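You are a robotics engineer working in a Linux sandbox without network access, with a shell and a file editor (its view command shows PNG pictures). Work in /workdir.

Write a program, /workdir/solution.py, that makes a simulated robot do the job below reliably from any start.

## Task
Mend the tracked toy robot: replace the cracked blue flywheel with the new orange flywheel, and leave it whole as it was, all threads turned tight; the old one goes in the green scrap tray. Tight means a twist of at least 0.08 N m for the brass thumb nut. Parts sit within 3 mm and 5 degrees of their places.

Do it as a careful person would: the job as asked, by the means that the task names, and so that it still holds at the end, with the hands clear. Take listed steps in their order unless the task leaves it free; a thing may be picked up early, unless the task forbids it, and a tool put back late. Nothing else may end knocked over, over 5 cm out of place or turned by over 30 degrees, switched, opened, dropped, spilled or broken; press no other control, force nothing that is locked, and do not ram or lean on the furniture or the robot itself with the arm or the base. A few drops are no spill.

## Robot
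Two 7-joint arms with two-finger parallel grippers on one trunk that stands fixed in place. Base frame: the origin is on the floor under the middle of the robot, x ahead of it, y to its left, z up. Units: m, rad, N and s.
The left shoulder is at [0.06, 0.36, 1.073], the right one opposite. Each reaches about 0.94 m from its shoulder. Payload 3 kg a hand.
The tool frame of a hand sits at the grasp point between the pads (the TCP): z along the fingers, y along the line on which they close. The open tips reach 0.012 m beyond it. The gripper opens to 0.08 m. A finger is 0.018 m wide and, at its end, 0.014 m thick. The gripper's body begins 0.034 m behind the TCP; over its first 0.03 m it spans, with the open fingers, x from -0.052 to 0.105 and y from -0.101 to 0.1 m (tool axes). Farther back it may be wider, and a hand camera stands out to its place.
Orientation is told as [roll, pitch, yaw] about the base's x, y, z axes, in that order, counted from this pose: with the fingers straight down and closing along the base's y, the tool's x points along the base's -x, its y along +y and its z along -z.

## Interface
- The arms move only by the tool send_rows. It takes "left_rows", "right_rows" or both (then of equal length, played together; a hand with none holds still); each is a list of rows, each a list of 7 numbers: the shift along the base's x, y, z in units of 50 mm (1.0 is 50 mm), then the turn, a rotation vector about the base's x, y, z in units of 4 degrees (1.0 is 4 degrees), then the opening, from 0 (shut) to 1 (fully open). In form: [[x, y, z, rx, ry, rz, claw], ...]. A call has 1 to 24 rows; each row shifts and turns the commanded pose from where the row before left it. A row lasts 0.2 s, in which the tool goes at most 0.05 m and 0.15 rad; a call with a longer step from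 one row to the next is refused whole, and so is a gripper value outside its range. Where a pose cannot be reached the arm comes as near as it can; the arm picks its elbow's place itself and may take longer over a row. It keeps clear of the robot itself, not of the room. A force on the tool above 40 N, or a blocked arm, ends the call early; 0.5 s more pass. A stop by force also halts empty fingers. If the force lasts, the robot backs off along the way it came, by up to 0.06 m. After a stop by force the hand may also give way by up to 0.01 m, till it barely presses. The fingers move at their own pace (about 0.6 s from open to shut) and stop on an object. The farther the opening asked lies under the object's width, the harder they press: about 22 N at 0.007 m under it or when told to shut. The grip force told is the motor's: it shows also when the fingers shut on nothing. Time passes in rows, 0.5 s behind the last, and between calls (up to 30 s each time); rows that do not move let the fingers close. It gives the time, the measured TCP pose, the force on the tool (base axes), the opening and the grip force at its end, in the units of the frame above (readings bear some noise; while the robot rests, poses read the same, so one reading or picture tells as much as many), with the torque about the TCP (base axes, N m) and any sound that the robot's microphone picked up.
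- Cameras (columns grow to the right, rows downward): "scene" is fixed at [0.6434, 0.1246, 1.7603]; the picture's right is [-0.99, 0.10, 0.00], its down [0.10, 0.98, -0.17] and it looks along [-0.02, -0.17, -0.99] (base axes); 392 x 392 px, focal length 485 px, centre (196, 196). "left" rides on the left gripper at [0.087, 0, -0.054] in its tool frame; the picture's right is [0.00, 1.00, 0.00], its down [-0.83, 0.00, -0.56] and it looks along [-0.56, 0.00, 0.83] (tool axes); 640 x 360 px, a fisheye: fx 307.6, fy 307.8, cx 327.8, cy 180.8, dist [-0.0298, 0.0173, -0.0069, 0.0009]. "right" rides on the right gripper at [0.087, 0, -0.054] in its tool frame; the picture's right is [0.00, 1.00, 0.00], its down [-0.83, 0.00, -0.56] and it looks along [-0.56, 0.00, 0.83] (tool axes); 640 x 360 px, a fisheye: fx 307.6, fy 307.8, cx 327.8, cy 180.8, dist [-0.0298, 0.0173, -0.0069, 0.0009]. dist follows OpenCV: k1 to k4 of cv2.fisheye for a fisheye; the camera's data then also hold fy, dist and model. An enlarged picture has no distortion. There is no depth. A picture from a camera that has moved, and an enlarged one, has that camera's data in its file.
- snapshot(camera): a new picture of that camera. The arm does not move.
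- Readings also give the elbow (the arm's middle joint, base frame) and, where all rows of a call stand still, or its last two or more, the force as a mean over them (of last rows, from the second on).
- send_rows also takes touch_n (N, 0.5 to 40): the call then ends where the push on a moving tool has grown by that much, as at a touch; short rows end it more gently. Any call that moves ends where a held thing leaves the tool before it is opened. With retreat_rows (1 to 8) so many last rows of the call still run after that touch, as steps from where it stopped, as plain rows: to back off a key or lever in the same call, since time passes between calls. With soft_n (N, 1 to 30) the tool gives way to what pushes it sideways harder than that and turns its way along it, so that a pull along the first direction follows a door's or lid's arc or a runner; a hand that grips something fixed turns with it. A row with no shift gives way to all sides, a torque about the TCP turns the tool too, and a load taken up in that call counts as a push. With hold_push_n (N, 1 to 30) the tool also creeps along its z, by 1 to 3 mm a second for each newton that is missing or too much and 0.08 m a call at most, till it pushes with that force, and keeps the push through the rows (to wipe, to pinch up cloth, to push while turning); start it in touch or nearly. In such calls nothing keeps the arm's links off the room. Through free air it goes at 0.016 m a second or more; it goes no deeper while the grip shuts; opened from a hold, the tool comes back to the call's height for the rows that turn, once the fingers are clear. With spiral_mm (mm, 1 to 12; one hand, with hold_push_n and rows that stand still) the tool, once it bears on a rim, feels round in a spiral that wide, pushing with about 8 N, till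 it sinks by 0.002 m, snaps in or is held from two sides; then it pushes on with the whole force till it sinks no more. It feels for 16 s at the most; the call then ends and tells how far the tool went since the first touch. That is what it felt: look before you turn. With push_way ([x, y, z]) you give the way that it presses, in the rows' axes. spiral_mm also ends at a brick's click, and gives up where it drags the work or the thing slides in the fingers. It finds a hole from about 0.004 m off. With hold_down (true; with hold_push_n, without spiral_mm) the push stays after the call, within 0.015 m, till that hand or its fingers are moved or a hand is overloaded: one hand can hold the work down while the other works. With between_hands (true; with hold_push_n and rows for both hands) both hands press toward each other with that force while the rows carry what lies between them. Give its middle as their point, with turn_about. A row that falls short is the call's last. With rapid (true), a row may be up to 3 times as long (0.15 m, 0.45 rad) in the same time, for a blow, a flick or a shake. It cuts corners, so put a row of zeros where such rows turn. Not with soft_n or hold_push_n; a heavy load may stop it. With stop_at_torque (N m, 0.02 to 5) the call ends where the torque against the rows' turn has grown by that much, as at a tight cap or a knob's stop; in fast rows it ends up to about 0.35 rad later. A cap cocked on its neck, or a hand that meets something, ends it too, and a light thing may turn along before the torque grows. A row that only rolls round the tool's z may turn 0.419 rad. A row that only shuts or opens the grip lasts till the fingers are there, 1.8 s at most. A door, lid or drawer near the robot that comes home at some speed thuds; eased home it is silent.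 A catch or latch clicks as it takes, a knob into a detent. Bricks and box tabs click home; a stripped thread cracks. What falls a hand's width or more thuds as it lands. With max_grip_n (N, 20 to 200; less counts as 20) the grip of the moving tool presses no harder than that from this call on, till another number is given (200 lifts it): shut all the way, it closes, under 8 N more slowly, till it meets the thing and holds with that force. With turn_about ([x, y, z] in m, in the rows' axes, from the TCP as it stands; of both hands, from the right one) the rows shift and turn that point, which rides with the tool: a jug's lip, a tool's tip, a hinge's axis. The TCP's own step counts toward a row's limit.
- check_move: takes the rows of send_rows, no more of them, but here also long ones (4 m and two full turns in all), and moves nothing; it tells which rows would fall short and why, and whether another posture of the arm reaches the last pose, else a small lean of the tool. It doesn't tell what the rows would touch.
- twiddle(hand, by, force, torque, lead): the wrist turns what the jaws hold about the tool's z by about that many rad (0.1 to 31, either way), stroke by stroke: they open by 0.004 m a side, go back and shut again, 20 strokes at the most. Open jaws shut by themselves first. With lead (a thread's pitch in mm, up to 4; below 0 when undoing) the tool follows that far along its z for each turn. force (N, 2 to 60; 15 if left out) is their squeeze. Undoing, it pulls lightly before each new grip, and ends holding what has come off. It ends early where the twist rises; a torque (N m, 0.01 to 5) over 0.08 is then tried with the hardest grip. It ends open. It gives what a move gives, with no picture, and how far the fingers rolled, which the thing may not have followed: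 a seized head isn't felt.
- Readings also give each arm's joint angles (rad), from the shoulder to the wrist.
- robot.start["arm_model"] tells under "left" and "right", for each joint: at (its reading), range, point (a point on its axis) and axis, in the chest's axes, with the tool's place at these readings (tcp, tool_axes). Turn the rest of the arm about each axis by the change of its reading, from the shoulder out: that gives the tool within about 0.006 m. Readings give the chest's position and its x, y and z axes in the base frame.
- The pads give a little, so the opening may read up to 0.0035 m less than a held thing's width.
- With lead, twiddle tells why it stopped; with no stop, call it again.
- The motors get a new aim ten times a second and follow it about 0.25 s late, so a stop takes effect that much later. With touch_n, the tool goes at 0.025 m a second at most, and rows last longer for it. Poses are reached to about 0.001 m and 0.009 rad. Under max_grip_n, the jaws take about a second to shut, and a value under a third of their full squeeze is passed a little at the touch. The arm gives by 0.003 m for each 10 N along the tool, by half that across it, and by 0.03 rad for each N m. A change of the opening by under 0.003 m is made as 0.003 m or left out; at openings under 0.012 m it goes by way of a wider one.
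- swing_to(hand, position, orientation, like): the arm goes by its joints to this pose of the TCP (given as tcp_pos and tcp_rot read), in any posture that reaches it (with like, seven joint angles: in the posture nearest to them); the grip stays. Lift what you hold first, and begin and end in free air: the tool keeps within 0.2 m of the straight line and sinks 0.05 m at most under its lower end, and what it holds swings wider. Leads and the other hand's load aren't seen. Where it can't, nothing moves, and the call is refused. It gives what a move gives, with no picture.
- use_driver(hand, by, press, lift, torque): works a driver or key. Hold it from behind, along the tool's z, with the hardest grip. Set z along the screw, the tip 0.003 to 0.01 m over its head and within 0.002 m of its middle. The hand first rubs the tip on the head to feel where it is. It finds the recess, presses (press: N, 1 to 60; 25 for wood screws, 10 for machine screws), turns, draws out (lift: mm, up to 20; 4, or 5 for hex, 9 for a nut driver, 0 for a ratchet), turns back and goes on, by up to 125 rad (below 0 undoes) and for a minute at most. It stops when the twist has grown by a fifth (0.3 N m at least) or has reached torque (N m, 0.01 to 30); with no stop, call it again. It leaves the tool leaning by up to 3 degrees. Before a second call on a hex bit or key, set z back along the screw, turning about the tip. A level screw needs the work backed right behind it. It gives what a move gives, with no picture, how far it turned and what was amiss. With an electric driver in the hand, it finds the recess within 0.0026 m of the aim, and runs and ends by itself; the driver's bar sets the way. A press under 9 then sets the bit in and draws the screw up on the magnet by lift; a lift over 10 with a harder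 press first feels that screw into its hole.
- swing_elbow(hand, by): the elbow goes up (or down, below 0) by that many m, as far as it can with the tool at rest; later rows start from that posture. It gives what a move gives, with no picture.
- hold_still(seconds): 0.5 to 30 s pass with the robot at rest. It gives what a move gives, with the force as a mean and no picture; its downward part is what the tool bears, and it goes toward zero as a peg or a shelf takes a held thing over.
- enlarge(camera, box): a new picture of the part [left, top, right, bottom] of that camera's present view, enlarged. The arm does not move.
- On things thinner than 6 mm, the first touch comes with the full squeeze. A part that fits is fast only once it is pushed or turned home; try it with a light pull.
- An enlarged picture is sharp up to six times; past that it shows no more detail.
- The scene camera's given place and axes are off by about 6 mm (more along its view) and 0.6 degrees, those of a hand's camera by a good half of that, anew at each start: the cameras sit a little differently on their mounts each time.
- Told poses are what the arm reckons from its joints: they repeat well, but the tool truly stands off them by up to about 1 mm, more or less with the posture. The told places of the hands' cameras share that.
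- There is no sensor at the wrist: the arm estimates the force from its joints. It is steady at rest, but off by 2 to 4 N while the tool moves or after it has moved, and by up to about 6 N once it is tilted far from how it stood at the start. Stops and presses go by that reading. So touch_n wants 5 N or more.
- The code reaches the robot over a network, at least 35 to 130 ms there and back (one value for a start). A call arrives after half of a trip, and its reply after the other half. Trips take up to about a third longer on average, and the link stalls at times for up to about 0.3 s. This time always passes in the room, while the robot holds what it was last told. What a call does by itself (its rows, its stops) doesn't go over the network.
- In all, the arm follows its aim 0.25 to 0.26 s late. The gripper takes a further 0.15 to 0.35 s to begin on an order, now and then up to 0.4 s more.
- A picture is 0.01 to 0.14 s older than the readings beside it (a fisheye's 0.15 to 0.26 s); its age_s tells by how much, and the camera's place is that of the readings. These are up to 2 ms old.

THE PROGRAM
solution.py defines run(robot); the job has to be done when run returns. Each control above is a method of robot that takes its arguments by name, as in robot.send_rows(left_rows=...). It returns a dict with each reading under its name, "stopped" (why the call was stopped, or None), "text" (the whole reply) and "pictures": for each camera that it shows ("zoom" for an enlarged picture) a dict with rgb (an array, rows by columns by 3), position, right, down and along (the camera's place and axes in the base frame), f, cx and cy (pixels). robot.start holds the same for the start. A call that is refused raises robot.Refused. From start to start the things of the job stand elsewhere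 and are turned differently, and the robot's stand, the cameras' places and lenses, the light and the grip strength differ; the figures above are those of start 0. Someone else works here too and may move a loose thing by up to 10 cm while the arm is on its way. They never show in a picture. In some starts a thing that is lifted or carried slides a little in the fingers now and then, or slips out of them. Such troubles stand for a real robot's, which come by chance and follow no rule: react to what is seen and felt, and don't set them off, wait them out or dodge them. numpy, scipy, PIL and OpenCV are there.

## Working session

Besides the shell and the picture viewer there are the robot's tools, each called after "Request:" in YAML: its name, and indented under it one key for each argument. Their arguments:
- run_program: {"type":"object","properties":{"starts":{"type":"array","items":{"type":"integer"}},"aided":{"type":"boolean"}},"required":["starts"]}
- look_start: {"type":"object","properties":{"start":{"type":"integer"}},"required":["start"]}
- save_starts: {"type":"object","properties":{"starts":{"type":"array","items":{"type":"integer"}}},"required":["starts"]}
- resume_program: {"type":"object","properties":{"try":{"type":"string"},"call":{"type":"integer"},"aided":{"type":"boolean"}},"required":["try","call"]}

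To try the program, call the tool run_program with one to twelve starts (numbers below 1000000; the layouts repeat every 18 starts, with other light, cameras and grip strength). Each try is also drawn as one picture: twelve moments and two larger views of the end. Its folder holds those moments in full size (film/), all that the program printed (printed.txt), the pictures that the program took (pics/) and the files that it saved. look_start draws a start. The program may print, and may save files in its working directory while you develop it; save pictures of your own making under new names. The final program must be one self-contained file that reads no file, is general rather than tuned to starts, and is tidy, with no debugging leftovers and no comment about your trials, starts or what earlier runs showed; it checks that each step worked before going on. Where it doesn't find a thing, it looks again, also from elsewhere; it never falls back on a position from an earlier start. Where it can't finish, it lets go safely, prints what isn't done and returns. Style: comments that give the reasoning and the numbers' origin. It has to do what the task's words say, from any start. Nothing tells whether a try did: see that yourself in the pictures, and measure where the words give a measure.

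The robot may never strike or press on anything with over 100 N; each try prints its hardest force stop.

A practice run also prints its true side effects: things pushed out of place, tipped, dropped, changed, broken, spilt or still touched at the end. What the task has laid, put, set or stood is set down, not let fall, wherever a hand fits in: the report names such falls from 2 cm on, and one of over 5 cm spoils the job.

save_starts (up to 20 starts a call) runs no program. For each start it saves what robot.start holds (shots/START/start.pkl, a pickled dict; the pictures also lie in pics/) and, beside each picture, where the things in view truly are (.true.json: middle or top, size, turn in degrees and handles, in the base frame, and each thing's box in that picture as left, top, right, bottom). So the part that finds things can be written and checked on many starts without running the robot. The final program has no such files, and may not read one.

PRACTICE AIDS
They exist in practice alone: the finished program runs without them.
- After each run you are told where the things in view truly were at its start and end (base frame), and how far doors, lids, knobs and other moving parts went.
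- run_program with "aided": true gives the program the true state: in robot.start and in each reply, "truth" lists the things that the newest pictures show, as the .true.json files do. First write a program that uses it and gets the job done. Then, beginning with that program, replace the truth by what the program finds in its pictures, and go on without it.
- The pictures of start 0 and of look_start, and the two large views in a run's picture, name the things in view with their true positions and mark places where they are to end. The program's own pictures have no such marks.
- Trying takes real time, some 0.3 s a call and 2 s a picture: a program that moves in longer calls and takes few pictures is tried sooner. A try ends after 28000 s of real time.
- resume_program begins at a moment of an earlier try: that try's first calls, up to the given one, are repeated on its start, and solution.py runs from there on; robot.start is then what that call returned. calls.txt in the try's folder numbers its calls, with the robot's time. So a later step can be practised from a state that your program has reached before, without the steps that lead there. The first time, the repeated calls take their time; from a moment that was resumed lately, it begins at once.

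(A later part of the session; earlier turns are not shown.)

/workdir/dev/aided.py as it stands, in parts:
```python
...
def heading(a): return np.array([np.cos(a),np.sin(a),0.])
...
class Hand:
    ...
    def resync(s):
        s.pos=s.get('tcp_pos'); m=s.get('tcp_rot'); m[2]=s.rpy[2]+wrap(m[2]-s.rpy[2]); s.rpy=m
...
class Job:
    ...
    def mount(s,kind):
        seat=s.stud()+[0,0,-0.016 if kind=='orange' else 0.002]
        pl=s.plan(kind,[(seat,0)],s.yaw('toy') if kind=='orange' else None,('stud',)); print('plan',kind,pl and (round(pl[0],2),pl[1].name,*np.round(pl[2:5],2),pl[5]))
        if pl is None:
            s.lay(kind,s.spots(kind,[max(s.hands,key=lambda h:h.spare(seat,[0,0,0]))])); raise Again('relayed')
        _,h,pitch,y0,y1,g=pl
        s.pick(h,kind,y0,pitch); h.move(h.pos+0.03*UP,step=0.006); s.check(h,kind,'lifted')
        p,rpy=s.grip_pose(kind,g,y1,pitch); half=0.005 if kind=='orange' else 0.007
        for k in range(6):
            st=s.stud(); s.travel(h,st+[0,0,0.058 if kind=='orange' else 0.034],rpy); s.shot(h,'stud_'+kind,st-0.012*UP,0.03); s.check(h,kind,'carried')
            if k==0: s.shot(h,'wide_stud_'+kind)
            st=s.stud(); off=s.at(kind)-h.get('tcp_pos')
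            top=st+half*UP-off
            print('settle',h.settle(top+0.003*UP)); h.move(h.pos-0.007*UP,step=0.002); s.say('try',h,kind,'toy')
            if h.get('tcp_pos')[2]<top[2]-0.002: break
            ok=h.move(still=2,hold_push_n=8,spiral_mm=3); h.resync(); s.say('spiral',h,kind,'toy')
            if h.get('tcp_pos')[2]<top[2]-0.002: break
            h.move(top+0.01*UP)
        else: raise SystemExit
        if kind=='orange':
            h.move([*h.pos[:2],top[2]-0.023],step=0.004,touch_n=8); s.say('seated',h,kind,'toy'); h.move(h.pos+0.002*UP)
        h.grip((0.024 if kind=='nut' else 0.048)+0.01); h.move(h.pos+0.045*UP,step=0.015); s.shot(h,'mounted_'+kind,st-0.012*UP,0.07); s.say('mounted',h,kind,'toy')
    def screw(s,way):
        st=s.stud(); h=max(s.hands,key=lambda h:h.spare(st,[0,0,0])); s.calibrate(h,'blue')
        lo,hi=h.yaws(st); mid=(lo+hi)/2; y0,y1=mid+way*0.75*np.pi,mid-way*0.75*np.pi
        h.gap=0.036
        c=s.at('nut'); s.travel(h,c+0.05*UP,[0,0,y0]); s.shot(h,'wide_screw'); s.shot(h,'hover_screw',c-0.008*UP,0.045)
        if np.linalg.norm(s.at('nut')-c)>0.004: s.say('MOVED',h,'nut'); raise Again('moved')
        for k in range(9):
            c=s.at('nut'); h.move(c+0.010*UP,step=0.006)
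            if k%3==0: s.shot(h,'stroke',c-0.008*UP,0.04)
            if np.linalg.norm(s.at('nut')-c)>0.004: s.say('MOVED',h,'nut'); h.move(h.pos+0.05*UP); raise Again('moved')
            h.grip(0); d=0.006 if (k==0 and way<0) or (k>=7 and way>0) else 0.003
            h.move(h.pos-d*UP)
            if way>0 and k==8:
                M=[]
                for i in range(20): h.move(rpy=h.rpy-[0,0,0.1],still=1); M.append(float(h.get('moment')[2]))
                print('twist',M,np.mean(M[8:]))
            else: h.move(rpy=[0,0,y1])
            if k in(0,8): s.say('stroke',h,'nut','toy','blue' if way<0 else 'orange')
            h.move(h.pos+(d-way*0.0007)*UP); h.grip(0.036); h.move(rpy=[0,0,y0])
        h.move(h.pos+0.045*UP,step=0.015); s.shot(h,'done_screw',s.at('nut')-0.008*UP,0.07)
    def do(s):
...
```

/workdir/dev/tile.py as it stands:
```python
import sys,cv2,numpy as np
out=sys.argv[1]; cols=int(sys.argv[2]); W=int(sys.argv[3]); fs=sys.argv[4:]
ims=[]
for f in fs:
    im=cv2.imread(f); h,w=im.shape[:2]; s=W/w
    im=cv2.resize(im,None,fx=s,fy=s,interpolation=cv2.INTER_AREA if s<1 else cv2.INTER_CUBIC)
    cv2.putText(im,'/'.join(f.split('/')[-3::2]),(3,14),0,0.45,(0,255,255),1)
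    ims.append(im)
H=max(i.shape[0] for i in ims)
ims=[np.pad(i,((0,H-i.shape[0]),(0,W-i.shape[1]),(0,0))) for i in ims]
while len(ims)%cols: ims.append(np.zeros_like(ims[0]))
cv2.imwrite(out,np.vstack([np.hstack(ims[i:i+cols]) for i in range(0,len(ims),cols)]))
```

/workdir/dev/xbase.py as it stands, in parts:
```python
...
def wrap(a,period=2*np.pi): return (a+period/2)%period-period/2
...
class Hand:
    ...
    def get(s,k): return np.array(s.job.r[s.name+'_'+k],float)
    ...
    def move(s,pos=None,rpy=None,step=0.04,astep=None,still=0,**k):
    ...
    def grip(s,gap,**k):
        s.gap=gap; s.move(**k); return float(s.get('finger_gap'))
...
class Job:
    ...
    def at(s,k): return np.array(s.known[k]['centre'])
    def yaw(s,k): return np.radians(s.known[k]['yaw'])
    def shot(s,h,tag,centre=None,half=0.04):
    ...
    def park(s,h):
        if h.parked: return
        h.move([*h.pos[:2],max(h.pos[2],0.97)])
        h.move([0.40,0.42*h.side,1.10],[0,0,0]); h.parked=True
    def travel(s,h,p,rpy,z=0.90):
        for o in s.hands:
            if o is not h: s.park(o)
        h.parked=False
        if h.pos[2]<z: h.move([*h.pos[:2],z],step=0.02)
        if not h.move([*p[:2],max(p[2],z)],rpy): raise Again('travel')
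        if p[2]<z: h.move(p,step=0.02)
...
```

Request:
resume_program:
  try: "014_start7"
  call: 266
  aided: true

```text
start 7: the program ran to its end; ended at 418 s after 33 calls; force stops 0; side effects: none; picture: runs/015_start7/film.png
truly, at the start (base frame, m): tracked toy robot middle [0.755, 0.016, 0.833], turned -126.0 degrees; orange flywheel middle [0.624, 0.008, 0.805], turned -139.0 degrees; brass thumb nut middle [0.757, 0.02, 0.863], turned -126.0 degrees; cracked blue flywheel middle [0.757, 0.02, 0.851], turned -126.0 degrees; green scrap tray top [0.69, -0.13, 0.804], turned -87.0 degrees; green scrap tray middle [0.69, -0.13, 0.813], turned -87.0 degrees
truly, at the end (base frame, m): tracked toy robot middle [0.759, 0.023, 0.833], turned -143.0 degrees; orange flywheel middle [0.762, 0.026, 0.851], turned -165.0 degrees; brass thumb nut middle [0.762, 0.026, 0.863], turned 101.0 degrees; cracked blue flywheel middle [0.69, -0.13, 0.809], turned -100.0 degrees; green scrap tray top [0.69, -0.13, 0.804], turned -87.0 degrees; trophy cup middle [0.885, 0.051, 0.853], turned -100.0 degrees; red score dial middle [0.903, -0.077, 0.817], turned to 0.0 degrees (shut 0.0, open 200.0); green scrap tray middle [0.69, -0.13, 0.813], turned -87.0 degrees; index card middle [1.05, -0.12, 0.8], turned -87.0 degrees; blue armour brick middle [0.891, 0.375, 0.842], turned 10.0 degrees; marker pen middle [1.13, -0.015, 0.809], turned -8.0 degrees; white flipper toy robot rear wheels middle [0.894, 0.375, 0.811], turned to -0.0 degrees (shut 0.0, open 360.0); white flipper toy robot middle [0.931, 0.382, 0.819], turned 10.0 degrees; grey scoop of the white robot middle [0.948, 0.385, 0.824], turned to -0.0 degrees (shut 0.0, open 70.0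); rubber stamp middle [1.19, 0.07, 0.838], turned -82.0 degrees
truly, parts that move: red score dial turns from 0 (shut) to 200 (open) degrees: 0 at the start, 0 to 0 on the way, 0 at the end; blue score dial turns from 0 (shut) to 200 (open) degrees: 0 at the start, 0 to 0 on the way, 0 at the end; white flipper toy robot rear wheels turns from 0 (shut) to 360 (open) degrees: -0 at the start, -0 to -0 on the way, -0 at the end; white flipper toy robot front wheels turns from 0 (shut) to 360 (open) degrees: -0 at the start, -0 to -0 on the way, -0 at the end; grey scoop of the white robot turns from 0 (shut) to 70 (open) degrees: -0 at the start, -0 to -0 on the way, -0 at the end
-43.0 0.864
turn z 0.8725 yaw -2.073 F [-3.1  0.2  1.7] M -0.1 toy [0.76, 0.02, 0.834] -115.0 or -115.0 nut -133.0 0.864
turn z 0.8724 yaw 2.643 F [-0.6 -0.6  3.5] M 0.0 toy [0.76, 0.021, 0.833] -117.0 or -118.0 nut 137.0 0.863
open z 0.871 yaw 2.642 F [-0.5  0.3 -1. ] M -0.03 toy [0.76, 0.021, 0.833] -117.0 or -118.0 nut 137.0 0.863
back z 0.8743 yaw 1.068 F [ 1.8  2.4 -0.2] M -0.12 toy [0.76, 0.021, 0.833] -117.0 or -118.0 nut 137.0 0.863
grip z 0.8742 yaw 1.067 F [2.  2.1 0.3] M -0.14 toy [0.76, 0.021, 0.833] -117.0 or -118.0 nut 137.0 0.863
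push z 0.8741 yaw 1.066 F [-2.5  4.4 11.5] M -0.12 toy [0.76, 0.021, 0.833] -117.0 or -118.0 nut 137.0 0.863
turn z 0.8741 yaw 0.972 F [-3.6  1.9  9.7] M 0.08 toy [0.76, 0.021, 0.833] -117.0 or -118.0 nut 132.0 0.863
turn z 0.8741 yaw 0.869 F [-5.2  2.1 11.8] M -0.15 toy [0.76, 0.021, 0.834] -118.0 or -118.0 nut 126.0 0.863
turn z 0.8734 yaw 0.775 F [-1.2  0.8  8.7] M 0.09 toy [0.761, 0.021, 0.833] -121.0 or -121.0 nut 123.0 0.863
turn z 0.873 yaw 0.675 F [-1.1  0.1  8.6] M 0.06 toy [0.761, 0.021, 0.833] -125.0 or -125.0 nut 118.0 0.863
turn z 0.8728 yaw 0.574 F [-1.   1.4  8.2] M 0.12 toy [0.761, 0.021, 0.833] -131.0 or -131.0 nut 113.0 0.863
turn z 0.8726 yaw 0.471 F [0.8 0.3 7.2] M 0.17 toy [0.76, 0.021, 0.833] -136.0 or -136.0 nut 108.0 0.863
turn z 0.8725 yaw 0.379 F [ 1.2 -0.7  6.9] M 0.11 toy [0.76, 0.022, 0.833] -140.0 or -141.0 nut 103.0 0.863
turn z 0.872 yaw 0.272 F [ 0.5 -0.5  6.4] M 0.07 toy [0.76, 0.022, 0.833] -143.0 or -143.0 nut 101.0 0.863
open z 0.8723 yaw 0.274 F [ 0.1 -0.1 -0.5] M -0.16 toy [0.76, 0.022, 0.833] -143.0 or -143.0 nut 101.0 0.863
up z 0.9027 yaw 0.265 F [ 0.1  1.4 -0.6] M -0.1 toy [0.76, 0.022, 0.833] -143.0 or -143.0 nut 101.0 0.863
at wheel z 0.861 yaw 0.646 F [-0.8 -0.9  0.8] M 0.1 toy [0.76, 0.022, 0.833] -143.0 or -143.0 nut 101.0 0.863
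grip z 0.8611 yaw 0.646 F [-1.8  0.3  4.5] M 0.02 toy [0.759, 0.023, 0.833] -143.0 or -142.0 nut 101.0 0.863
wheel z 0.8611 yaw 0.553 F [0.1 0.8 3.6] M -0.07 toy [0.759, 0.023, 0.833] -143.0 or -148.0 nut 101.0 0.863
wheel z 0.8614 yaw 0.45 F [-1.3  2.1  2.5] M -0.14 toy [0.759, 0.023, 0.833] -143.0 or -154.0 nut 101.0 0.863
wheel z 0.8614 yaw 0.348 F [2.  0.1 3. ] M -0.15 toy [0.759, 0.023, 0.833] -143.0 or -159.0 nut 101.0 0.863
wheel z 0.8614 yaw 0.248 F [0.  0.  4.6] M -0.14 toy [0.759, 0.023, 0.833] -143.0 or -165.0 nut 101.0 0.863
end z 0.9083 yaw 0.248 F [-0.1  1.1  0. ] M -0.08 toy [0.759, 0.023, 0.833] -143.0 or -165.0 nut 101.0 0.863
```

```bash
cd /workdir; cat > dev/x.py <<'E'
def run(robot):
    j=Job(robot); h=j.hands[0]; j.park(j.hands[1]); h.gap=0.062
    def say(t):
        k=j.known
        print(t,'Fz',h.get('force')[2],'toy',k['toy']['yaw'],'wheel',k['blue']['yaw'],'nut-toy',wrap(k['nut']['yaw']-k['toy']['yaw'],360),'gf',h.get('grasp_force'))
    c=j.at('blue'); yaw=wrap(j.yaw('blue'),np.pi)
    j.travel(h,c+0.06*UP,[0,0,yaw]); j.shot(h,'x'); c=j.at('blue')
    h.move(c+0.010*UP,step=0.005); h.grip(0); h.move(h.pos-0.003*UP); say('grip')
    h.move(rpy=h.rpy-[0,0,0.3],still=2); say('wheel'); h.move(rpy=h.rpy+[0,0,0.3],still=2); say('wheel')
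    h.grip(0.062); h.move(h.pos+0.03*UP); h.grip(0.036); c=j.at('nut')
    def step(a,d=0.006):
        h.move(c+0.0105*UP); h.grip(0); h.move(h.pos-d*UP); h.move(rpy=h.rpy+[0,0,a]); m=h.get('moment')[2]; f=h.get('force')[2]
        h.grip(0.036); say(f'a={a} twist={m-h.get("moment")[2]:.2f} push={f-h.get("force")[2]:.1f}')
    for k in range(7): step(0.07)
    for k in range(10): step(-0.07)
    for k in range(3): step(-0.3)
    for k in range(7): step(0.07)
    h.move(h.pos+0.05*UP)
E
cat dev/xbase.py dev/x.py > solution.py
```

```text
(no output)
```

Request:
run_program:
  starts: [3]
  aided: true

```text
start 3: the program ran to its end; ended at 156 s after 148 calls; force stops 0; side effects: none; picture: runs/016_start3/film.png
truly, at the start (base frame, m): tracked toy robot middle [0.718, -0.019, 0.833], turned -178.0 degrees; orange flywheel middle [0.62, 0.113, 0.805], turned 143.0 degrees; brass thumb nut middle [0.722, -0.018, 0.863], turned -178.0 degrees; cracked blue flywheel middle [0.722, -0.019, 0.851], turned -178.0 degrees; green scrap tray top [0.639, -0.153, 0.804], turned 60.0 degrees; green scrap tray middle [0.639, -0.153, 0.813], turned 60.0 degrees; blue armour brick middle [0.841, 0.275, 0.842], turned 10.0 degrees; white flipper toy robot rear wheels middle [0.844, 0.275, 0.811], turned to -0.0 degrees (shut 0.0, open 360.0); white flipper toy robot middle [0.881, 0.282, 0.819], turned 10.0 degrees; white flipper toy robot front wheels middle [0.888, 0.283, 0.811], turned to -0.0 degrees (shut 0.0, open 360.0); grey scoop of the white robot middle [0.898, 0.285, 0.824], turned to -0.0 degrees (shut 0.0, open 70.0); blue score dial middle [0.853, -0.269, 0.817], turned to 0.0 degrees (shut 0.0, open 200.0); red score dial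 middle [0.853, -0.177, 0.817], turned to 0.0 degrees (shut 0.0, open 200.0); trophy cup middle [0.835, -0.05, 0.853], turned -100.0 degrees
truly, at the end (base frame, m): tracked toy robot middle [0.72, -0.017, 0.833], turned 145.0 degrees; orange flywheel middle [0.62, 0.113, 0.805], turned 143.0 degrees; brass thumb nut middle [0.723, -0.02, 0.863], turned 159.0 degrees; cracked blue flywheel middle [0.724, -0.02, 0.851], turned 148.0 degrees; green scrap tray top [0.639, -0.153, 0.804], turned 60.0 degrees; trophy cup middle [0.835, -0.05, 0.853], turned -100.0 degrees; green scrap tray middle [0.639, -0.153, 0.813], turned 60.0 degrees; red score dial middle [0.853, -0.177, 0.817], turned to 0.0 degrees (shut 0.0, open 200.0); blue score dial middle [0.853, -0.269, 0.817], turned to 0.0 degrees (shut 0.0, open 200.0); blue armour brick middle [0.841, 0.275, 0.842], turned 10.0 degrees; white flipper toy robot rear wheels middle [0.844, 0.275, 0.811], turned to -0.0 degrees (shut 0.0, open 360.0); white flipper toy robot middle [0.881, 0.282, 0.819], turned 10.0 degrees; white flipper toy robot front wheels middle [0.888, 0.283, 0.811], turned to -0.0 degrees (shut 0.0, open 360.0); grey scoop of the white robot middle [0.898, 0.285, 0.824], turned to -0.0 degrees (shut 0.0, open 70.0); index card middle [1.0, -0.22, 0.8], turned -87.0 degrees; marker pen middle [1.08, -0.115, 0.809], turned -8.0 degrees
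truly, parts that move: white flipper toy robot rear wheels turns from 0 (shut) to 360 (open) degrees: -0 at the start, -0 to -0 on the way, -0 at the end; white flipper toy robot front wheels turns from 0 (shut) to 360 (open) degrees: -0 at the start, -0 to -0 on the way, -0 at the end; grey scoop of the white robot turns from 0 (shut) to 70 (open) degrees: -0 at the start, -0 to -0 on the way, -0 at the end; blue score dial turns from 0 (shut) to 200 (open) degrees: 0 at the start, 0 to 0 on the way, 0 at the end; red score dial turns from 0 (shut) to 200 (open) degrees: 0 at the start, 0 to 0 on the way, 0 at the end
grip Fz 5.2 toy -178.0 wheel -178.0 nut-toy 0.0 gf 21.4
wheel Fz 4.2 toy -178.0 wheel 165.0 nut-toy 0.0 gf 21.0
wheel Fz 4.7 toy -178.0 wheel -178.0 nut-toy 0.0 gf 20.7
a=0.07 twist=-0.08 push=8.5 Fz -0.1 toy -178.0 wheel -178.0 nut-toy 0.0 gf 0.1
a=0.07 twist=-0.01 push=9.0 Fz -0.3 toy -178.0 wheel -178.0 nut-toy 0.0 gf 0.1
a=0.07 twist=0.04 push=7.6 Fz 0.2 toy -178.0 wheel -178.0 nut-toy 0.0 gf 0.0
a=0.07 twist=-0.12 push=9.7 Fz 0.0 toy -178.0 wheel -178.0 nut-toy 1.0 gf 0.1
a=0.07 twist=-0.08 push=8.3 Fz -0.5 toy -176.0 wheel -177.0 nut-toy 1.0 gf 0.1
a=0.07 twist=-0.13 push=8.3 Fz 0.5 toy -175.0 wheel -175.0 nut-toy 4.0 gf 0.0
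a=0.07 twist=-0.17 push=6.2 Fz 0.4 toy -172.0 wheel -173.0 nut-toy 4.0 gf 0.2
a=-0.07 twist=0.13 push=8.6 Fz -0.4 toy -172.0 wheel -173.0 nut-toy 3.0 gf 0.0
a=-0.07 twist=0.15 push=10.0 Fz 0.0 toy -172.0 wheel -173.0 nut-toy 0.0 gf 0.1
a=-0.07 twist=0.19 push=9.4 Fz -0.6 toy -174.0 wheel -174.0 nut-toy 0.0 gf 0.0
a=-0.07 twist=0.17 push=7.0 Fz 0.0 toy -174.0 wheel -174.0 nut-toy 0.0 gf 0.0
a=-0.07 twist=0.13 push=9.2 Fz 0.5 toy -174.0 wheel -174.0 nut-toy 0.0 gf 0.1
a=-0.07 twist=0.09 push=9.0 Fz 0.3 toy -174.0 wheel -174.0 nut-toy 0.0 gf 0.0
a=-0.07 twist=0.04 push=9.2 Fz 0.1 toy -174.0 wheel -174.0 nut-toy 0.0 gf 0.1
a=-0.07 twist=0.02 push=9.7 Fz 0.5 toy -174.0 wheel -174.0 nut-toy 0.0 gf 0.1
a=-0.07 twist=-0.10 push=8.3 Fz 0.3 toy -174.0 wheel -174.0 nut-toy 0.0 gf 0.0
a=-0.07 twist=0.12 push=8.9 Fz 0.4 toy -174.0 wheel -175.0 nut-toy 0.0 gf 0.0
a=-0.3 twist=0.09 push=6.3 Fz 0.8 toy 172.0 wheel 173.0 nut-toy 0.0 gf 0.0
a=-0.3 twist=0.09 push=4.2 Fz 1.7 toy 157.0 wheel 159.0 nut-toy 0.0 gf 0.1
a=-0.3 twist=0.12 push=5.9 Fz 0.0 toy 145.0 wheel 148.0 nut-toy 0.0 gf 0.1
a=0.07 twist=-0.05 push=8.8 Fz -0.8 toy 145.0 wheel 148.0 nut-toy 0.0 gf 0.0
a=0.07 twist=0.01 push=8.8 Fz -0.4 toy 145.0 wheel 148.0 nut-toy 0.0 gf 0.0
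a=0.07 twist=-0.10 push=8.4 Fz -0.1 toy 145.0 wheel 148.0 nut-toy 0.0 gf 0.0
a=0.07 twist=-0.14 push=9.5 Fz 0.6 toy 145.0 wheel 148.0 nut-toy 3.0 gf 0.1
a=0.07 twist=-0.13 push=10.1 Fz -0.1 toy 145.0 wheel 148.0 nut-toy 7.0 gf 0.1
a=0.07 twist=-0.10 push=9.4 Fz -1.0 toy 145.0 wheel 148.0 nut-toy 10.0 gf 0.0
a=0.07 twist=-0.09 push=10.4 Fz -0.2 toy 145.0 wheel 148.0 nut-toy 14.0 gf 0.1
```

```bash
cd /workdir; python3 - <<'E'
s=open('dev/aided.py').read()
a=s.index("        for k in range(9):\n            c=s.at('nut'); h.move(c+0.010*UP"); b=s.index("        h.move(h.pos+0.045*UP,step=0.015); s.shot(h,'done_screw'")
s=s[:a]+"""        xy=c[:2]; top=c[2]+0.007; tw=[]
        def stroke(turn,press,look=False):
            nonlocal top
            h.move([*xy,top+0.0045],step=0.006); h.move(rpy=[0,0,y0])
            if look: s.shot(h,'stroke',np.array([*xy,top-0.015]),0.04)
            h.grip(0); h.move(h.pos-press*UP); h.move(rpy=[0,0,y0+turn]); m=h.get('moment')[2]
            h.grip(0.036); top+=turn/2/np.pi*0.001; t=float(abs(m-h.get('moment')[2])); tw.append((round(t,2),s.known['toy']['yaw'],int(wrap(s.known['nut']['yaw']-s.known['toy']['yaw'],360)))); return t
        if way<0:
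            for k in range(4): stroke(0.3,0.006,k==0)
            for k in range(8): stroke(1.5*np.pi,0.0035,k%3==2)
        else:
            for k in range(7): stroke(-1.5*np.pi,0.0045,k%3==0)
            stroke(-2.2,0.0045)
            for k in range(14):
                if stroke(-0.3,0.006,k==0)>0.07: break
            for k in range(8): stroke(-0.12,0.006,k==7)
        print('strokes',tw); s.say('stroke',h,'nut','toy','blue' if way<0 else 'orange')
"""+s[b:]
s=s.replace("""            ok=h.move(still=2,hold_push_n=8,spiral_mm=3); h.resync(); s.say('spiral',h,kind,'toy')
            if h.get('tcp_pos')[2]<top[2]-0.002: break
""","""            s.shot(h,'missed_'+kind,st-0.005*UP,0.04)
            for a in range(4):
                p=h.pos.copy(); h.move(p+0.0016*heading(a*np.pi/2),still=1); h.move(p)
                if h.get('tcp_pos')[2]<top[2]-0.002: break
            s.say(f'spiral {a}',h,kind,'toy')
            if h.get('tcp_pos')[2]<top[2]-0.002: break
""")
open('dev/aided.py','w').write(s)
E
cp dev/aided.py solution.py
```

```text
(no output)
```

Request:
run_program:
  starts: [8,9,10,11,12,13,14,15,16,17]
  aided: true

```text
start 8: the program ran to its end; ended at 438 s after 362 calls; force stops 0; side effects: none; picture: runs/017_start8/film.png
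truly, at the start (base frame, m): tracked toy robot middle [0.707, 0.046, 0.833], turned -132.0 degrees; orange flywheel middle [0.769, 0.168, 0.805], turned 160.0 degrees; brass thumb nut middle [0.71, 0.049, 0.863], turned -132.0 degrees; cracked blue flywheel middle [0.71, 0.049, 0.851], turned -132.0 degrees; green scrap tray top [0.74, -0.13, 0.804], turned -87.0 degrees; green scrap tray middle [0.74, -0.13, 0.813], turned -87.0 degrees
truly, at the end (base frame, m): tracked toy robot middle [0.712, 0.047, 0.833], turned -122.0 degrees; orange flywheel middle [0.714, 0.051, 0.851], turned -124.0 degrees; brass thumb nut middle [0.714, 0.051, 0.863], turned -35.0 degrees; cracked blue flywheel middle [0.74, -0.131, 0.809], turned -115.0 degrees; green scrap tray top [0.74, -0.13, 0.804], turned -87.0 degrees
truly, parts that move: red score dial turns from 0 (shut) to 200 (open) degrees: 0 at the start, 0 to 0 on the way, 0 at the end; blue score dial turns from 0 (shut) to 200 (open) degrees: 0 at the start, 0 to 0 on the way, 0 at the end; white flipper toy robot rear wheels turns from 0 (shut) to 360 (open) degrees: -0 at the start, -0 to -0 on the way, -0 at the end; white flipper toy robot front wheels turns from 0 (shut) to 360 (open) degrees: -0 at the start, -0 to -0 on the way, -0 at the end; grey scoop of the white robot turns from 0 (shut) to 70 (open) degrees: -0 at the start, -0 to -0 on the way, -0 at the end
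276 spiral 3 left p=[0.7143, 0.05, 0.8841] r=[0.005, -0.003, -1.225] Fz=7.3 gap=0.023 gf=43.2 | nut [0.715, 0.051, 0.874] -75.0 1 | toy [0.711, 0.045,

start 9: the program ran to its end; ended at 448 s after 353 calls; force stops 0; side effects: none; picture: runs/017_start9/film.png
truly, at the start (base frame, m): tracked toy robot middle [0.743, 0.108, 0.833], turned -125.0 degrees; orange flywheel middle [0.692, 0.271, 0.805], turned -138.0 degrees; brass thumb nut middle [0.746, 0.112, 0.863], turned -125.0 degrees; cracked blue flywheel middle [0.746, 0.112, 0.851], turned -125.0 degrees; green scrap tray top [0.69, -0.08, 0.804], turned -87.0 degrees; green scrap tray middle [0.69, -0.08, 0.813], turned -87.0 degrees
truly, at the end (base frame, m): tracked toy robot middle [0.745, 0.109, 0.833], turned -127.0 degrees; orange flywheel middle [0.748, 0.113, 0.851], turned -125.0 degrees; brass thumb nut middle [0.748, 0.113, 0.863], turned -75.0 degrees; cracked blue flywheel middle [0.69, -0.08, 0.809], turned -114.0 degrees; green scrap tray top [0.69, -0.08, 0.804], turned -87.0 degrees
truly, parts that move: red score dial turns from 0 (shut) to 200 (open) degrees: 0 at the start, 0 to 0 on the way, 0 at the end; blue score dial turns from 0 (shut) to 200 (open) degrees: 0 at the start, 0 to 0 on the way, 0 at the end; white flipper toy robot rear wheels turns from 0 (shut) to 360 (open) degrees: -0 at the start, -0 to -0 on the way, -0 at the end; white flipper toy robot front wheels turns from 0 (shut) to 360 (open) degrees: -0 at the start, -0 to -0 on the way, -0 at the end; grey scoop of the white robot turns from 0 (shut) to 70 (open) degrees: -0 at the start, -0 to -0 on the way, -0 at the end; bell plunger slides from 0 (shut) to 6 (open) mm: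 -0 at the start, -0 to -0 on the way, -0 at the end

start 10: the program ran to its end; ended at 475 s after 382 calls; force stops 0; side effects: none; picture: runs/017_start10/film.png
truly, at the start (base frame, m): tracked toy robot middle [0.704, -0.034, 0.833], turned -147.0 degrees; orange flywheel middle [0.603, 0.091, 0.805], turned -87.0 degrees; brass thumb nut middle [0.708, -0.031, 0.863], turned -147.0 degrees; cracked blue flywheel middle [0.708, -0.031, 0.851], turned -147.0 degrees; green scrap tray top [0.69, -0.23, 0.804], turned -87.0 degrees; green scrap tray middle [0.69, -0.23, 0.813], turned -87.0 degrees; blue score dial middle [0.903, -0.269, 0.817], turned to 0.0 degrees (shut 0.0, open 200.0)
truly, at the end (base frame, m): tracked toy robot middle [0.704, -0.029, 0.833], turned -139.0 degrees; orange flywheel middle [0.708, -0.026, 0.851], turned -139.0 degrees; brass thumb nut middle [0.708, -0.026, 0.863], turned -109.0 degrees; cracked blue flywheel middle [0.69, -0.228, 0.809], turned -139.0 degrees; green scrap tray top [0.69, -0.23, 0.804], turned -87.0 degrees
truly, parts that move: blue score dial turns from 0 (shut) to 200 (open) degrees: 0 at the start, 0 to 0 on the way, 0 at the end; red score dial turns from 0 (shut) to 200 (open) degrees: 0 at the start, 0 to 0 on the way, 0 at the end; white flipper toy robot rear wheels turns from 0 (shut) to 360 (open) degrees: -0 at the start, -0 to -0 on the way, -0 at the end; white flipper toy robot front wheels turns from 0 (shut) to 360 (open) degrees: -0 at the start, -0 to -0 on the way, -0 at the end; grey scoop of the white robot turns from 0 (shut) to 70 (open) degrees: -0 at the start, -0 to -0 on the way, -0 at the end

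start 11: the program ran to its end; ended at 489 s after 382 calls; force stops 0; side effects: none; picture: runs/017_start11/film.png
truly, at the start (base frame, m): tracked toy robot middle [0.602, 0.088, 0.833], turned -126.0 degrees; orange flywheel middle [0.719, 0.006, 0.805], turned -176.0 degrees; brass thumb nut middle [0.605, 0.092, 0.863], turned -126.0 degrees; cracked blue flywheel middle [0.605, 0.092, 0.851], turned -126.0 degrees; green scrap tray top [0.64, -0.13, 0.804], turned -87.0 degrees; green scrap tray middle [0.64, -0.13, 0.813], turned -87.0 degrees; blue armour brick middle [0.841, 0.375, 0.842], turned 10.0 degrees; white flipper toy robot rear wheels middle [0.844, 0.375, 0.811], turned to -0.0 degrees (shut 0.0, open 360.0); blue score dial middle [0.853, -0.169, 0.817], turned to 0.0 degrees (shut 0.0, open 200.0); red score dial middle [0.853, -0.077, 0.817], turned to 0.0 degrees (shut 0.0, open 200.0); white flipper toy robot middle [0.881, 0.382, 0.819], turned 10.0 degrees; trophy cup middle [0.835, 0.05, 0.853], turned -100.0 degrees
truly, at the end (base frame, m): tracked toy robot middle [0.605, 0.085, 0.833], turned -121.0 degrees; orange flywheel middle [0.607, 0.09, 0.851], turned -121.0 degrees; brass thumb nut middle [0.607, 0.089, 0.863], turned -81.0 degrees; cracked blue flywheel middle [0.641, -0.131, 0.809], turned -113.0 degrees; green scrap tray top [0.64, -0.13, 0.804], turned -87.0 degrees
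truly, parts that move: white flipper toy robot rear wheels turns from 0 (shut) to 360 (open) degrees: -0 at the start, -0 to -0 on the way, -0 at the end; blue score dial turns from 0 (shut) to 200 (open) degrees: 0 at the start, 0 to 0 on the way, 0 at the end; red score dial turns from 0 (shut) to 200 (open) degrees: 0 at the start, 0 to 0 on the way, 0 at the end; white flipper toy robot front wheels turns from 0 (shut) to 360 (open) degrees: -0 at the start, -0 to -0 on the way, -0 at the end; grey scoop of the white robot turns from 0 (shut) to 70 (open) degrees: -0 at the start, -0 to -0 on the way, -0 at the end; bell plunger slides from 0 (shut) to 6 (open) mm: -0 at the start, -0 to -0 on the way, -0 at the end

start 12: the program ran to its end; ended at 493 s after 394 calls; force stops 0; side effects: none; picture: runs/017_start12/film.png
truly, at the start (base frame, m): tracked toy robot middle [0.68, -0.011, 0.833], turned -155.0 degrees; orange flywheel middle [0.732, 0.138, 0.805], turned -6.0 degrees; brass thumb nut middle [0.685, -0.009, 0.863], turned -155.0 degrees; cracked blue flywheel middle [0.685, -0.009, 0.851], turned -155.0 degrees; green scrap tray top [0.64, -0.18, 0.804], turned -87.0 degrees; green scrap tray middle [0.64, -0.18, 0.813], turned -87.0 degrees; blue armour brick middle [0.84, 0.325, 0.842], turned 10.0 degrees; white flipper toy robot rear wheels middle [0.844, 0.325, 0.811], turned to -0.0 degrees (shut 0.0, open 360.0); trophy cup middle [0.835, 0.0, 0.853], turned -100.0 degrees; white flipper toy robot middle [0.881, 0.332, 0.819], turned 10.0 degrees
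truly, at the end (base frame, m): tracked toy robot middle [0.682, -0.011, 0.833], turned -164.0 degrees; orange flywheel middle [0.686, -0.01, 0.851], turned 16.0 degrees; brass thumb nut middle [0.686, -0.01, 0.863], turned -110.0 degrees; cracked blue flywheel middle [0.639, -0.18, 0.809], turned -153.0 degrees; green scrap tray top [0.64, -0.18, 0.804], turned -87.0 degrees; green scrap tray middle [0.64, -0.18, 0.813], turned -87.0 degrees
truly, parts that move: white flipper toy robot rear wheels turns from 0 (shut) to 360 (open) degrees: -0 at the start, -0 to -0 on the way, -0 at the end; red score dial turns from 0 (shut) to 200 (open) degrees: 0 at the start, 0 to 0 on the way, 0 at the end; blue score dial turns from 0 (shut) to 200 (open) degrees: 0 at the start, 0 to 0 on the way, 0 at the end; white flipper toy robot front wheels turns from 0 (shut) to 360 (open) degrees: -0 at the start, -0 to -0 on the way, -0 at the end; grey scoop of the white robot turns from 0 (shut) to 70 (open) degrees: -0 at the start, -0 to -0 on the way, -0 at the end; bell plunger slides from 0 (shut) to 6 (open) mm: -0 at the start, -0 to -0 on the way, -0 at the end

start 13: the program ran to its end; ended at 527 s after 415 calls; force stops 0; side effects: none; picture: runs/017_start13/film.png
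truly, at the start (base frame, m): tracked toy robot middle [0.653, -0.03, 0.833], turned -180.0 degrees; orange flywheel middle [0.772, 0.182, 0.805], turned -95.0 degrees; brass thumb nut middle [0.658, -0.03, 0.863], turned -180.0 degrees; cracked blue flywheel middle [0.657, -0.03, 0.851], turned -180.0 degrees; green scrap tray top [0.69, -0.23, 0.804], turned -87.0 degrees; green scrap tray middle [0.69, -0.23, 0.813], turned -87.0 degrees; blue armour brick middle [0.891, 0.275, 0.842], turned 10.0 degrees; white flipper toy robot rear wheels middle [0.894, 0.275, 0.811], turned to -0.0 degrees (shut 0.0, open 360.0); white flipper toy robot middle [0.931, 0.282, 0.819], turned 10.0 degrees; trophy cup middle [0.885, -0.05, 0.853], turned -100.0 degrees; grey scoop of the white robot middle [0.948, 0.285, 0.824], turned to -0.0 degrees (shut 0.0, open 70.0); white flipper toy robot front wheels middle [0.938, 0.283, 0.811], turned to -0.0 degrees (shut 0.0, open 360.0)
truly, at the end (base frame, m): tracked toy robot middle [0.655, -0.03, 0.833], turned -178.0 degrees; orange flywheel middle [0.66, -0.03, 0.851], turned -178.0 degrees; brass thumb nut middle [0.66, -0.03, 0.863], turned -107.0 degrees; cracked blue flywheel middle [0.69, -0.23, 0.809], turned -167.0 degrees; green scrap tray top [0.69, -0.23, 0.804], turned -87.0 degrees
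truly, parts that move: white flipper toy robot rear wheels turns from 0 (shut) to 360 (open) degrees: -0 at the start, -0 to -0 on the way, -0 at the end; grey scoop of the white robot turns from 0 (shut) to 70 (open) degrees: -0 at the start, -0 to -0 on the way, -0 at the end; white flipper toy robot front wheels turns from 0 (shut) to 360 (open) degrees: -0 at the start, -0 to -0 on the way, -0 at the end; red score dial turns from 0 (shut) to 200 (open) degrees: 0 at the start, 0 to 0 on the way, 0 at the end; blue score dial turns from 0 (shut) to 200 (open) degrees: 0 at the start, 0 to 0 on the way, 0 at the end; dial turns from 0 (shut) to 355 (open) degrees: 0 at the start, 0 to 0 on the way, 0 at the end
300 spiral 3 left p=[0.6621, -0.0292, 0.8873] r=[0.004, 0.0, -1.571] Fz=2.0 gap=0.0223 gf=36.6 | nut [0.662, -0.029, 0.874] -105.0 0 | toy [0.655, -0.
314 spiral 1 left p=[0.66, -0.0295, 0.8828] r=[0.002, 0.002, -1.571] Fz=-3.0 gap=0.0223 gf=36.4 | nut [0.66, -0.029, 0.869] -105.0 0 | toy [0.655, -0.

start 14: the program ran to its end; ended at 446 s after 355 calls; force stops 0; side effects: none; picture: runs/017_start14/film.png
truly, at the start (base frame, m): tracked toy robot middle [0.751, 0.059, 0.833], turned -173.0 degrees; orange flywheel middle [0.771, 0.199, 0.805], turned 112.0 degrees; brass thumb nut middle [0.756, 0.059, 0.863], turned -173.0 degrees; cracked blue flywheel middle [0.756, 0.059, 0.851], turned -173.0 degrees; green scrap tray top [0.74, -0.08, 0.804], turned -87.0 degrees; green scrap tray middle [0.74, -0.08, 0.813], turned -87.0 degrees
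truly, at the end (base frame, m): tracked toy robot middle [0.75, 0.057, 0.833], turned -168.0 degrees; orange flywheel middle [0.754, 0.059, 0.851], turned -167.0 degrees; brass thumb nut middle [0.754, 0.058, 0.863], turned -80.0 degrees; cracked blue flywheel middle [0.741, -0.08, 0.809], turned -167.0 degrees; green scrap tray top [0.74, -0.08, 0.804], turned -87.0 degrees
truly, parts that move: red score dial turns from 0 (shut) to 200 (open) degrees: 0 at the start, 0 to 0 on the way, 0 at the end; blue score dial turns from 0 (shut) to 200 (open) degrees: 0 at the start, 0 to 0 on the way, 0 at the end; white flipper toy robot rear wheels turns from 0 (shut) to 360 (open) degrees: -0 at the start, -0 to -0 on the way, -0 at the end; white flipper toy robot front wheels turns from 0 (shut) to 360 (open) degrees: -0 at the start, -0 to -0 on the way, -0 at the end; grey scoop of the white robot turns from 0 (shut) to 70 (open) degrees: -0 at the start, -0 to -0 on the way, -0 at the end

start 15: the program ran to its end; ended at 479 s after 395 calls; force stops 0; side effects: none; picture: runs/017_start15/film.png
truly, at the start (base frame, m): tracked toy robot middle [0.745, 0.02, 0.833], turned -80.0 degrees; orange flywheel middle [0.722, 0.163, 0.805], turned 115.0 degrees; brass thumb nut middle [0.744, 0.024, 0.863], turned -80.0 degrees; cracked blue flywheel middle [0.744, 0.024, 0.851], turned -80.0 degrees; green scrap tray top [0.79, -0.13, 0.804], turned -87.0 degrees; green scrap tray middle [0.79, -0.13, 0.813], turned -87.0 degrees; blue score dial middle [1.003, -0.169, 0.817], turned to 0.0 degrees (shut 0.0, open 200.0)
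truly, at the end (base frame, m): tracked toy robot middle [0.747, 0.022, 0.833], turned -97.0 degrees; orange flywheel middle [0.748, 0.026, 0.851], turned 83.0 degrees; brass thumb nut middle [0.747, 0.026, 0.863], turned -54.0 degrees; cracked blue flywheel middle [0.79, -0.13, 0.809], turned -89.0 degrees; green scrap tray top [0.79, -0.13, 0.804], turned -87.0 degrees
truly, parts that move: blue score dial turns from 0 (shut) to 200 (open) degrees: 0 at the start, 0 to 0 on the way, 0 at the end; white flipper toy robot rear wheels turns from 0 (shut) to 360 (open) degrees: -0 at the start, -0 to -0 on the way, -0 at the end; red score dial turns from 0 (shut) to 200 (open) degrees: 0 at the start, 0 to 0 on the way, 0 at the end; white flipper toy robot front wheels turns from 0 (shut) to 360 (open) degrees: -0 at the start, -0 to -0 on the way, -0 at the end; grey scoop of the white robot turns from 0 (shut) to 70 (open) degrees: -0 at the start, -0 to -0 on the way, -0 at the end
AGAIN travel

start 16: the program ran to its end; ended at 235 s after 173 calls; force stops 0; side effects: none; picture: runs/017_start16/film.png
truly, at the start (base frame, m): tracked toy robot middle [0.554, 0.069, 0.833], turned -120.0 degrees; orange flywheel middle [0.687, 0.139, 0.805], turned -83.0 degrees; brass thumb nut middle [0.557, 0.073, 0.863], turned -120.0 degrees; cracked blue flywheel middle [0.557, 0.073, 0.851], turned -120.0 degrees; green scrap tray top [0.59, -0.08, 0.804], turned -87.0 degrees; green scrap tray middle [0.59, -0.08, 0.813], turned -87.0 degrees; blue score dial middle [0.803, -0.119, 0.817], turned to 0.0 degrees (shut 0.0, open 200.0); red score dial middle [0.803, -0.027, 0.817], turned to 0.0 degrees (shut 0.0, open 200.0); blue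 armour brick middle [0.791, 0.425, 0.842], turned 10.0 degrees; trophy cup middle [0.785, 0.1, 0.853], turned -100.0 degrees; white flipper toy robot rear wheels middle [0.794, 0.425, 0.811], turned to -0.0 degrees (shut 0.0, open 360.0); white flipper toy robot middle [0.831, 0.432, 0.819], turned 10.0 degrees
truly, at the end (base frame, m): tracked toy robot middle [0.555, 0.07, 0.833], turned -111.0 degrees; orange flywheel middle [0.687, 0.139, 0.805], turned -83.0 degrees; brass thumb nut middle [0.545, 0.2, 0.807], turned -58.0 degrees; cracked blue flywheel middle [0.59, -0.08, 0.809], turned -112.0 degrees; green scrap tray top [0.59, -0.08, 0.804], turned -87.0 degrees
truly, parts that move: blue score dial turns from 0 (shut) to 200 (open) degrees: 0 at the start, 0 to 0 on the way, 0 at the end; red score dial turns from 0 (shut) to 200 (open) degrees: 0 at the start, 0 to 0 on the way, 0 at the end; white flipper toy robot rear wheels turns from 0 (shut) to 360 (open) degrees: -0 at the start, -0 to -0 on the way, -0 at the end; white flipper toy robot front wheels turns from 0 (shut) to 360 (open) degrees: -0 at the start, -0 to -0 on the way, -0 at the end; grey scoop of the white robot turns from 0 (shut) to 70 (open) degrees: -0 at the start, -0 to -0 on the way, -0 at the end
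AGAIN no plan
AGAIN no plan
AGAIN no plan
AGAIN no plan
GIVE UP

start 17: the program ran to its end; ended at 234 s after 173 calls; force stops 0; side effects: none; picture: runs/017_start17/film.png
truly, at the start (base frame, m): tracked toy robot middle [0.724, 0.013, 0.833], turned -88.0 degrees; orange flywheel middle [0.873, 0.07, 0.805], turned -4.0 degrees; brass thumb nut middle [0.724, 0.017, 0.863], turned -88.0 degrees; cracked blue flywheel middle [0.724, 0.017, 0.851], turned -88.0 degrees; green scrap tray top [0.79, -0.13, 0.804], turned -87.0 degrees; green scrap tray middle [0.79, -0.13, 0.813], turned -87.0 degrees
truly, at the end (base frame, m): tracked toy robot middle [0.724, 0.013, 0.833], turned -85.0 degrees; orange flywheel middle [0.873, 0.07, 0.805], turned -4.0 degrees; brass thumb nut middle [0.714, 0.15, 0.807], turned -20.0 degrees; cracked blue flywheel middle [0.791, -0.131, 0.809], turned -95.0 degrees; green scrap tray top [0.79, -0.13, 0.804], turned -87.0 degrees
truly, parts that move: red score dial turns from 0 (shut) to 200 (open) degrees: 0 at the start, 0 to 0 on the way, 0 at the end; blue score dial turns from 0 (shut) to 200 (open) degrees: 0 at the start, 0 to 0 on the way, 0 at the end; white flipper toy robot rear wheels turns from 0 (shut) to 360 (open) degrees: -0 at the start, -0 to -0 on the way, -0 at the end; white flipper toy robot front wheels turns from 0 (shut) to 360 (open) degrees: -0 at the start, -0 to -0 on the way, -0 at the end; grey scoop of the white robot turns from 0 (shut) to 70 (open) degrees: -0 at the start, -0 to -0 on the way, -0 at the end
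AGAIN no plan
AGAIN no plan
AGAIN no plan
AGAIN no plan
GIVE UP
```

```bash
cd /workdir; for s in 8 12 15; do grep -h "^strokes" runs/017_start$s/out.txt | tail -1| sed 's/\.0,/,/g; s/), (/ | /g; s/,//g' | cut -c1-600; done; grep -h -B1 -A1 "AGAIN travel" runs/017_start15/out.txt | cut -c1-250
python3 - <<'E'
import re,glob,numpy as np
for d in sorted(glob.glob('runs/01[347]_start*')):
    f=d+'/out.txt'
    try: L=open(f).read().split('\n')
    except: continue
    out=[];ref=None
    for l in L:
        m=re.match(r'\d+ (gripped|lifted|carried|laid|try) (\w+) p=(\[.*?\]) r=(\[.*?\]) .*?gap=(\S+) .*?\| (\w+) (\[.*?\]) (\S+) (\d+)',l)
        if not m: continue
        p,r,c=[np.array(eval(m[i])) for i in (3,4,7)]
        y=r[2]; R=np.array([[np.cos(y),np.sin(y),0],[-np.sin(y),np.cos(y),0],[0,0,1]])
        o=R@(c-p)*1000; a=(float(m[8])-np.degrees(y))
        if m[1]=='gripped': ref=(o,a)
        elif m[1] in('lifted','carried'):
            da=(a-ref[1]+90)%180-90
            if np.abs(o-ref[0]).max()>1.7 or abs(da)>3 or int(m[9])>1: out.append(f"{m[6]} {m[1]} d={np.round(o-ref[0],1).tolist()} da={da:.0f} tilt={m[9]}")
    print(d[5:],out)
E
```

```text
strokes [(0.02 -117 132 | 0 -115 -139 | 0 -116 -48 | 0.02 -121 47 | 0.01 -121 136 | 0.06 -121 -133 | 0 -121 -43 | 0.02 -122 -168 | 0.02 -122 175 | 0.02 -122 158 | 0.15 -122 141 | 0 -122 134 | 0.03 -122 127 | 0.02 -122 120 | 0 -122 113 | 0.02 -122 107 | 0.03 -122 100 | 0.03 -122 93 | 0.01 -122 87)]
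strokes [(0.06 -156 143 | 0.04 -157 -126 | 0.03 -157 -35 | 0 -157 55 | 0.01 -157 145 | 0.02 -157 -125 | 0.02 -158 -34 | 0.01 -158 -160 | 0.06 -158 -174 | 0.02 -158 169 | 0.06 -158 157 | 0.01 -158 140 | 0.05 -158 126 | 0 -158 109 | 0.02 -158 97 | 0 -158 80 | 0.05 -159 68 | 0.11 -164 59 | 0.13 -164 56 | 0.08 -164 55 | 0.07 -164 55 | 0.09 -164 55 | 0.09 -164 55 | 0.12 -164 54 | 0.1 -164 54 | 0.07 -164 54)]
strokes [(0.02 -81 136 | 0.01 -84 -131 | 0.02 -84 -42 | 0.02 -84 47 | 0 -84 137 | 0 -84 -134 | 0.02 -84 -45 | 0.03 -84 -171 | 0.03 -84 172 | 0.04 -85 156 | 0.01 -85 140 | 0 -85 123 | 0.01 -85 106 | 0.05 -85 88 | 0.01 -85 71 | 0.07 -85 55 | 0.05 -86 48 | 0.19 -97 43 | 0.06 -97 43 | 0.07 -97 43 | 0 -97 43 | 0.02 -97 43 | 0.05 -97 43 | 0.02 -97 43 | 0.04 -97 43 | 0.06 -97 43)]
STOP left stopped in row 5 (left hand): the held thing left the tool; the commanded pose is now the measured one [0.812 0.19  0.9  ] [0.8121 0.1888 0.9007] ['right_joint angles: [-0.042, -0.668, -0.117, 2.615, -0.075, 1.194, -0.105]', 'right_elbow: [
AGAIN travel
plan nut (np.float64(2.38), 'left', np.float64(0.0), np.float64(-2.62), np.float64(-2.62), array([0.812, 0.19 , 0.807]))
014_start2 []
014_start3 ['blue carried d=[0.2, 0.3, -0.2] da=5 tilt=0']
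014_start4 []
014_start5 []
014_start6 ['blue carried d=[-0.0, -1.8, 0.2] da=0 tilt=0']
014_start7 []
017_start10 []
017_start11 []
017_start12 []
017_start13 ['nut carried d=[0.2, 0.3, -4.0] da=-0 tilt=0', 'nut carried d=[-0.2, 0.2, -3.4] da=0 tilt=0']
017_start14 []
017_start15 []
017_start16 []
017_start17 []
017_start8 ['orange carried d=[0.3, 1.8, 0.1] da=-3 tilt=0']
017_start9 []
```

```bash
cd /workdir; python3 dev/tile.py dev/t.png 3 520 runs/017_start16/p001.png runs/017_start17/p001.png runs/017_start13/p001.png runs/017_start16/p002.png runs/017_start17/p002.png runs/017_start17/p003.png
```

```text
(no output)
```

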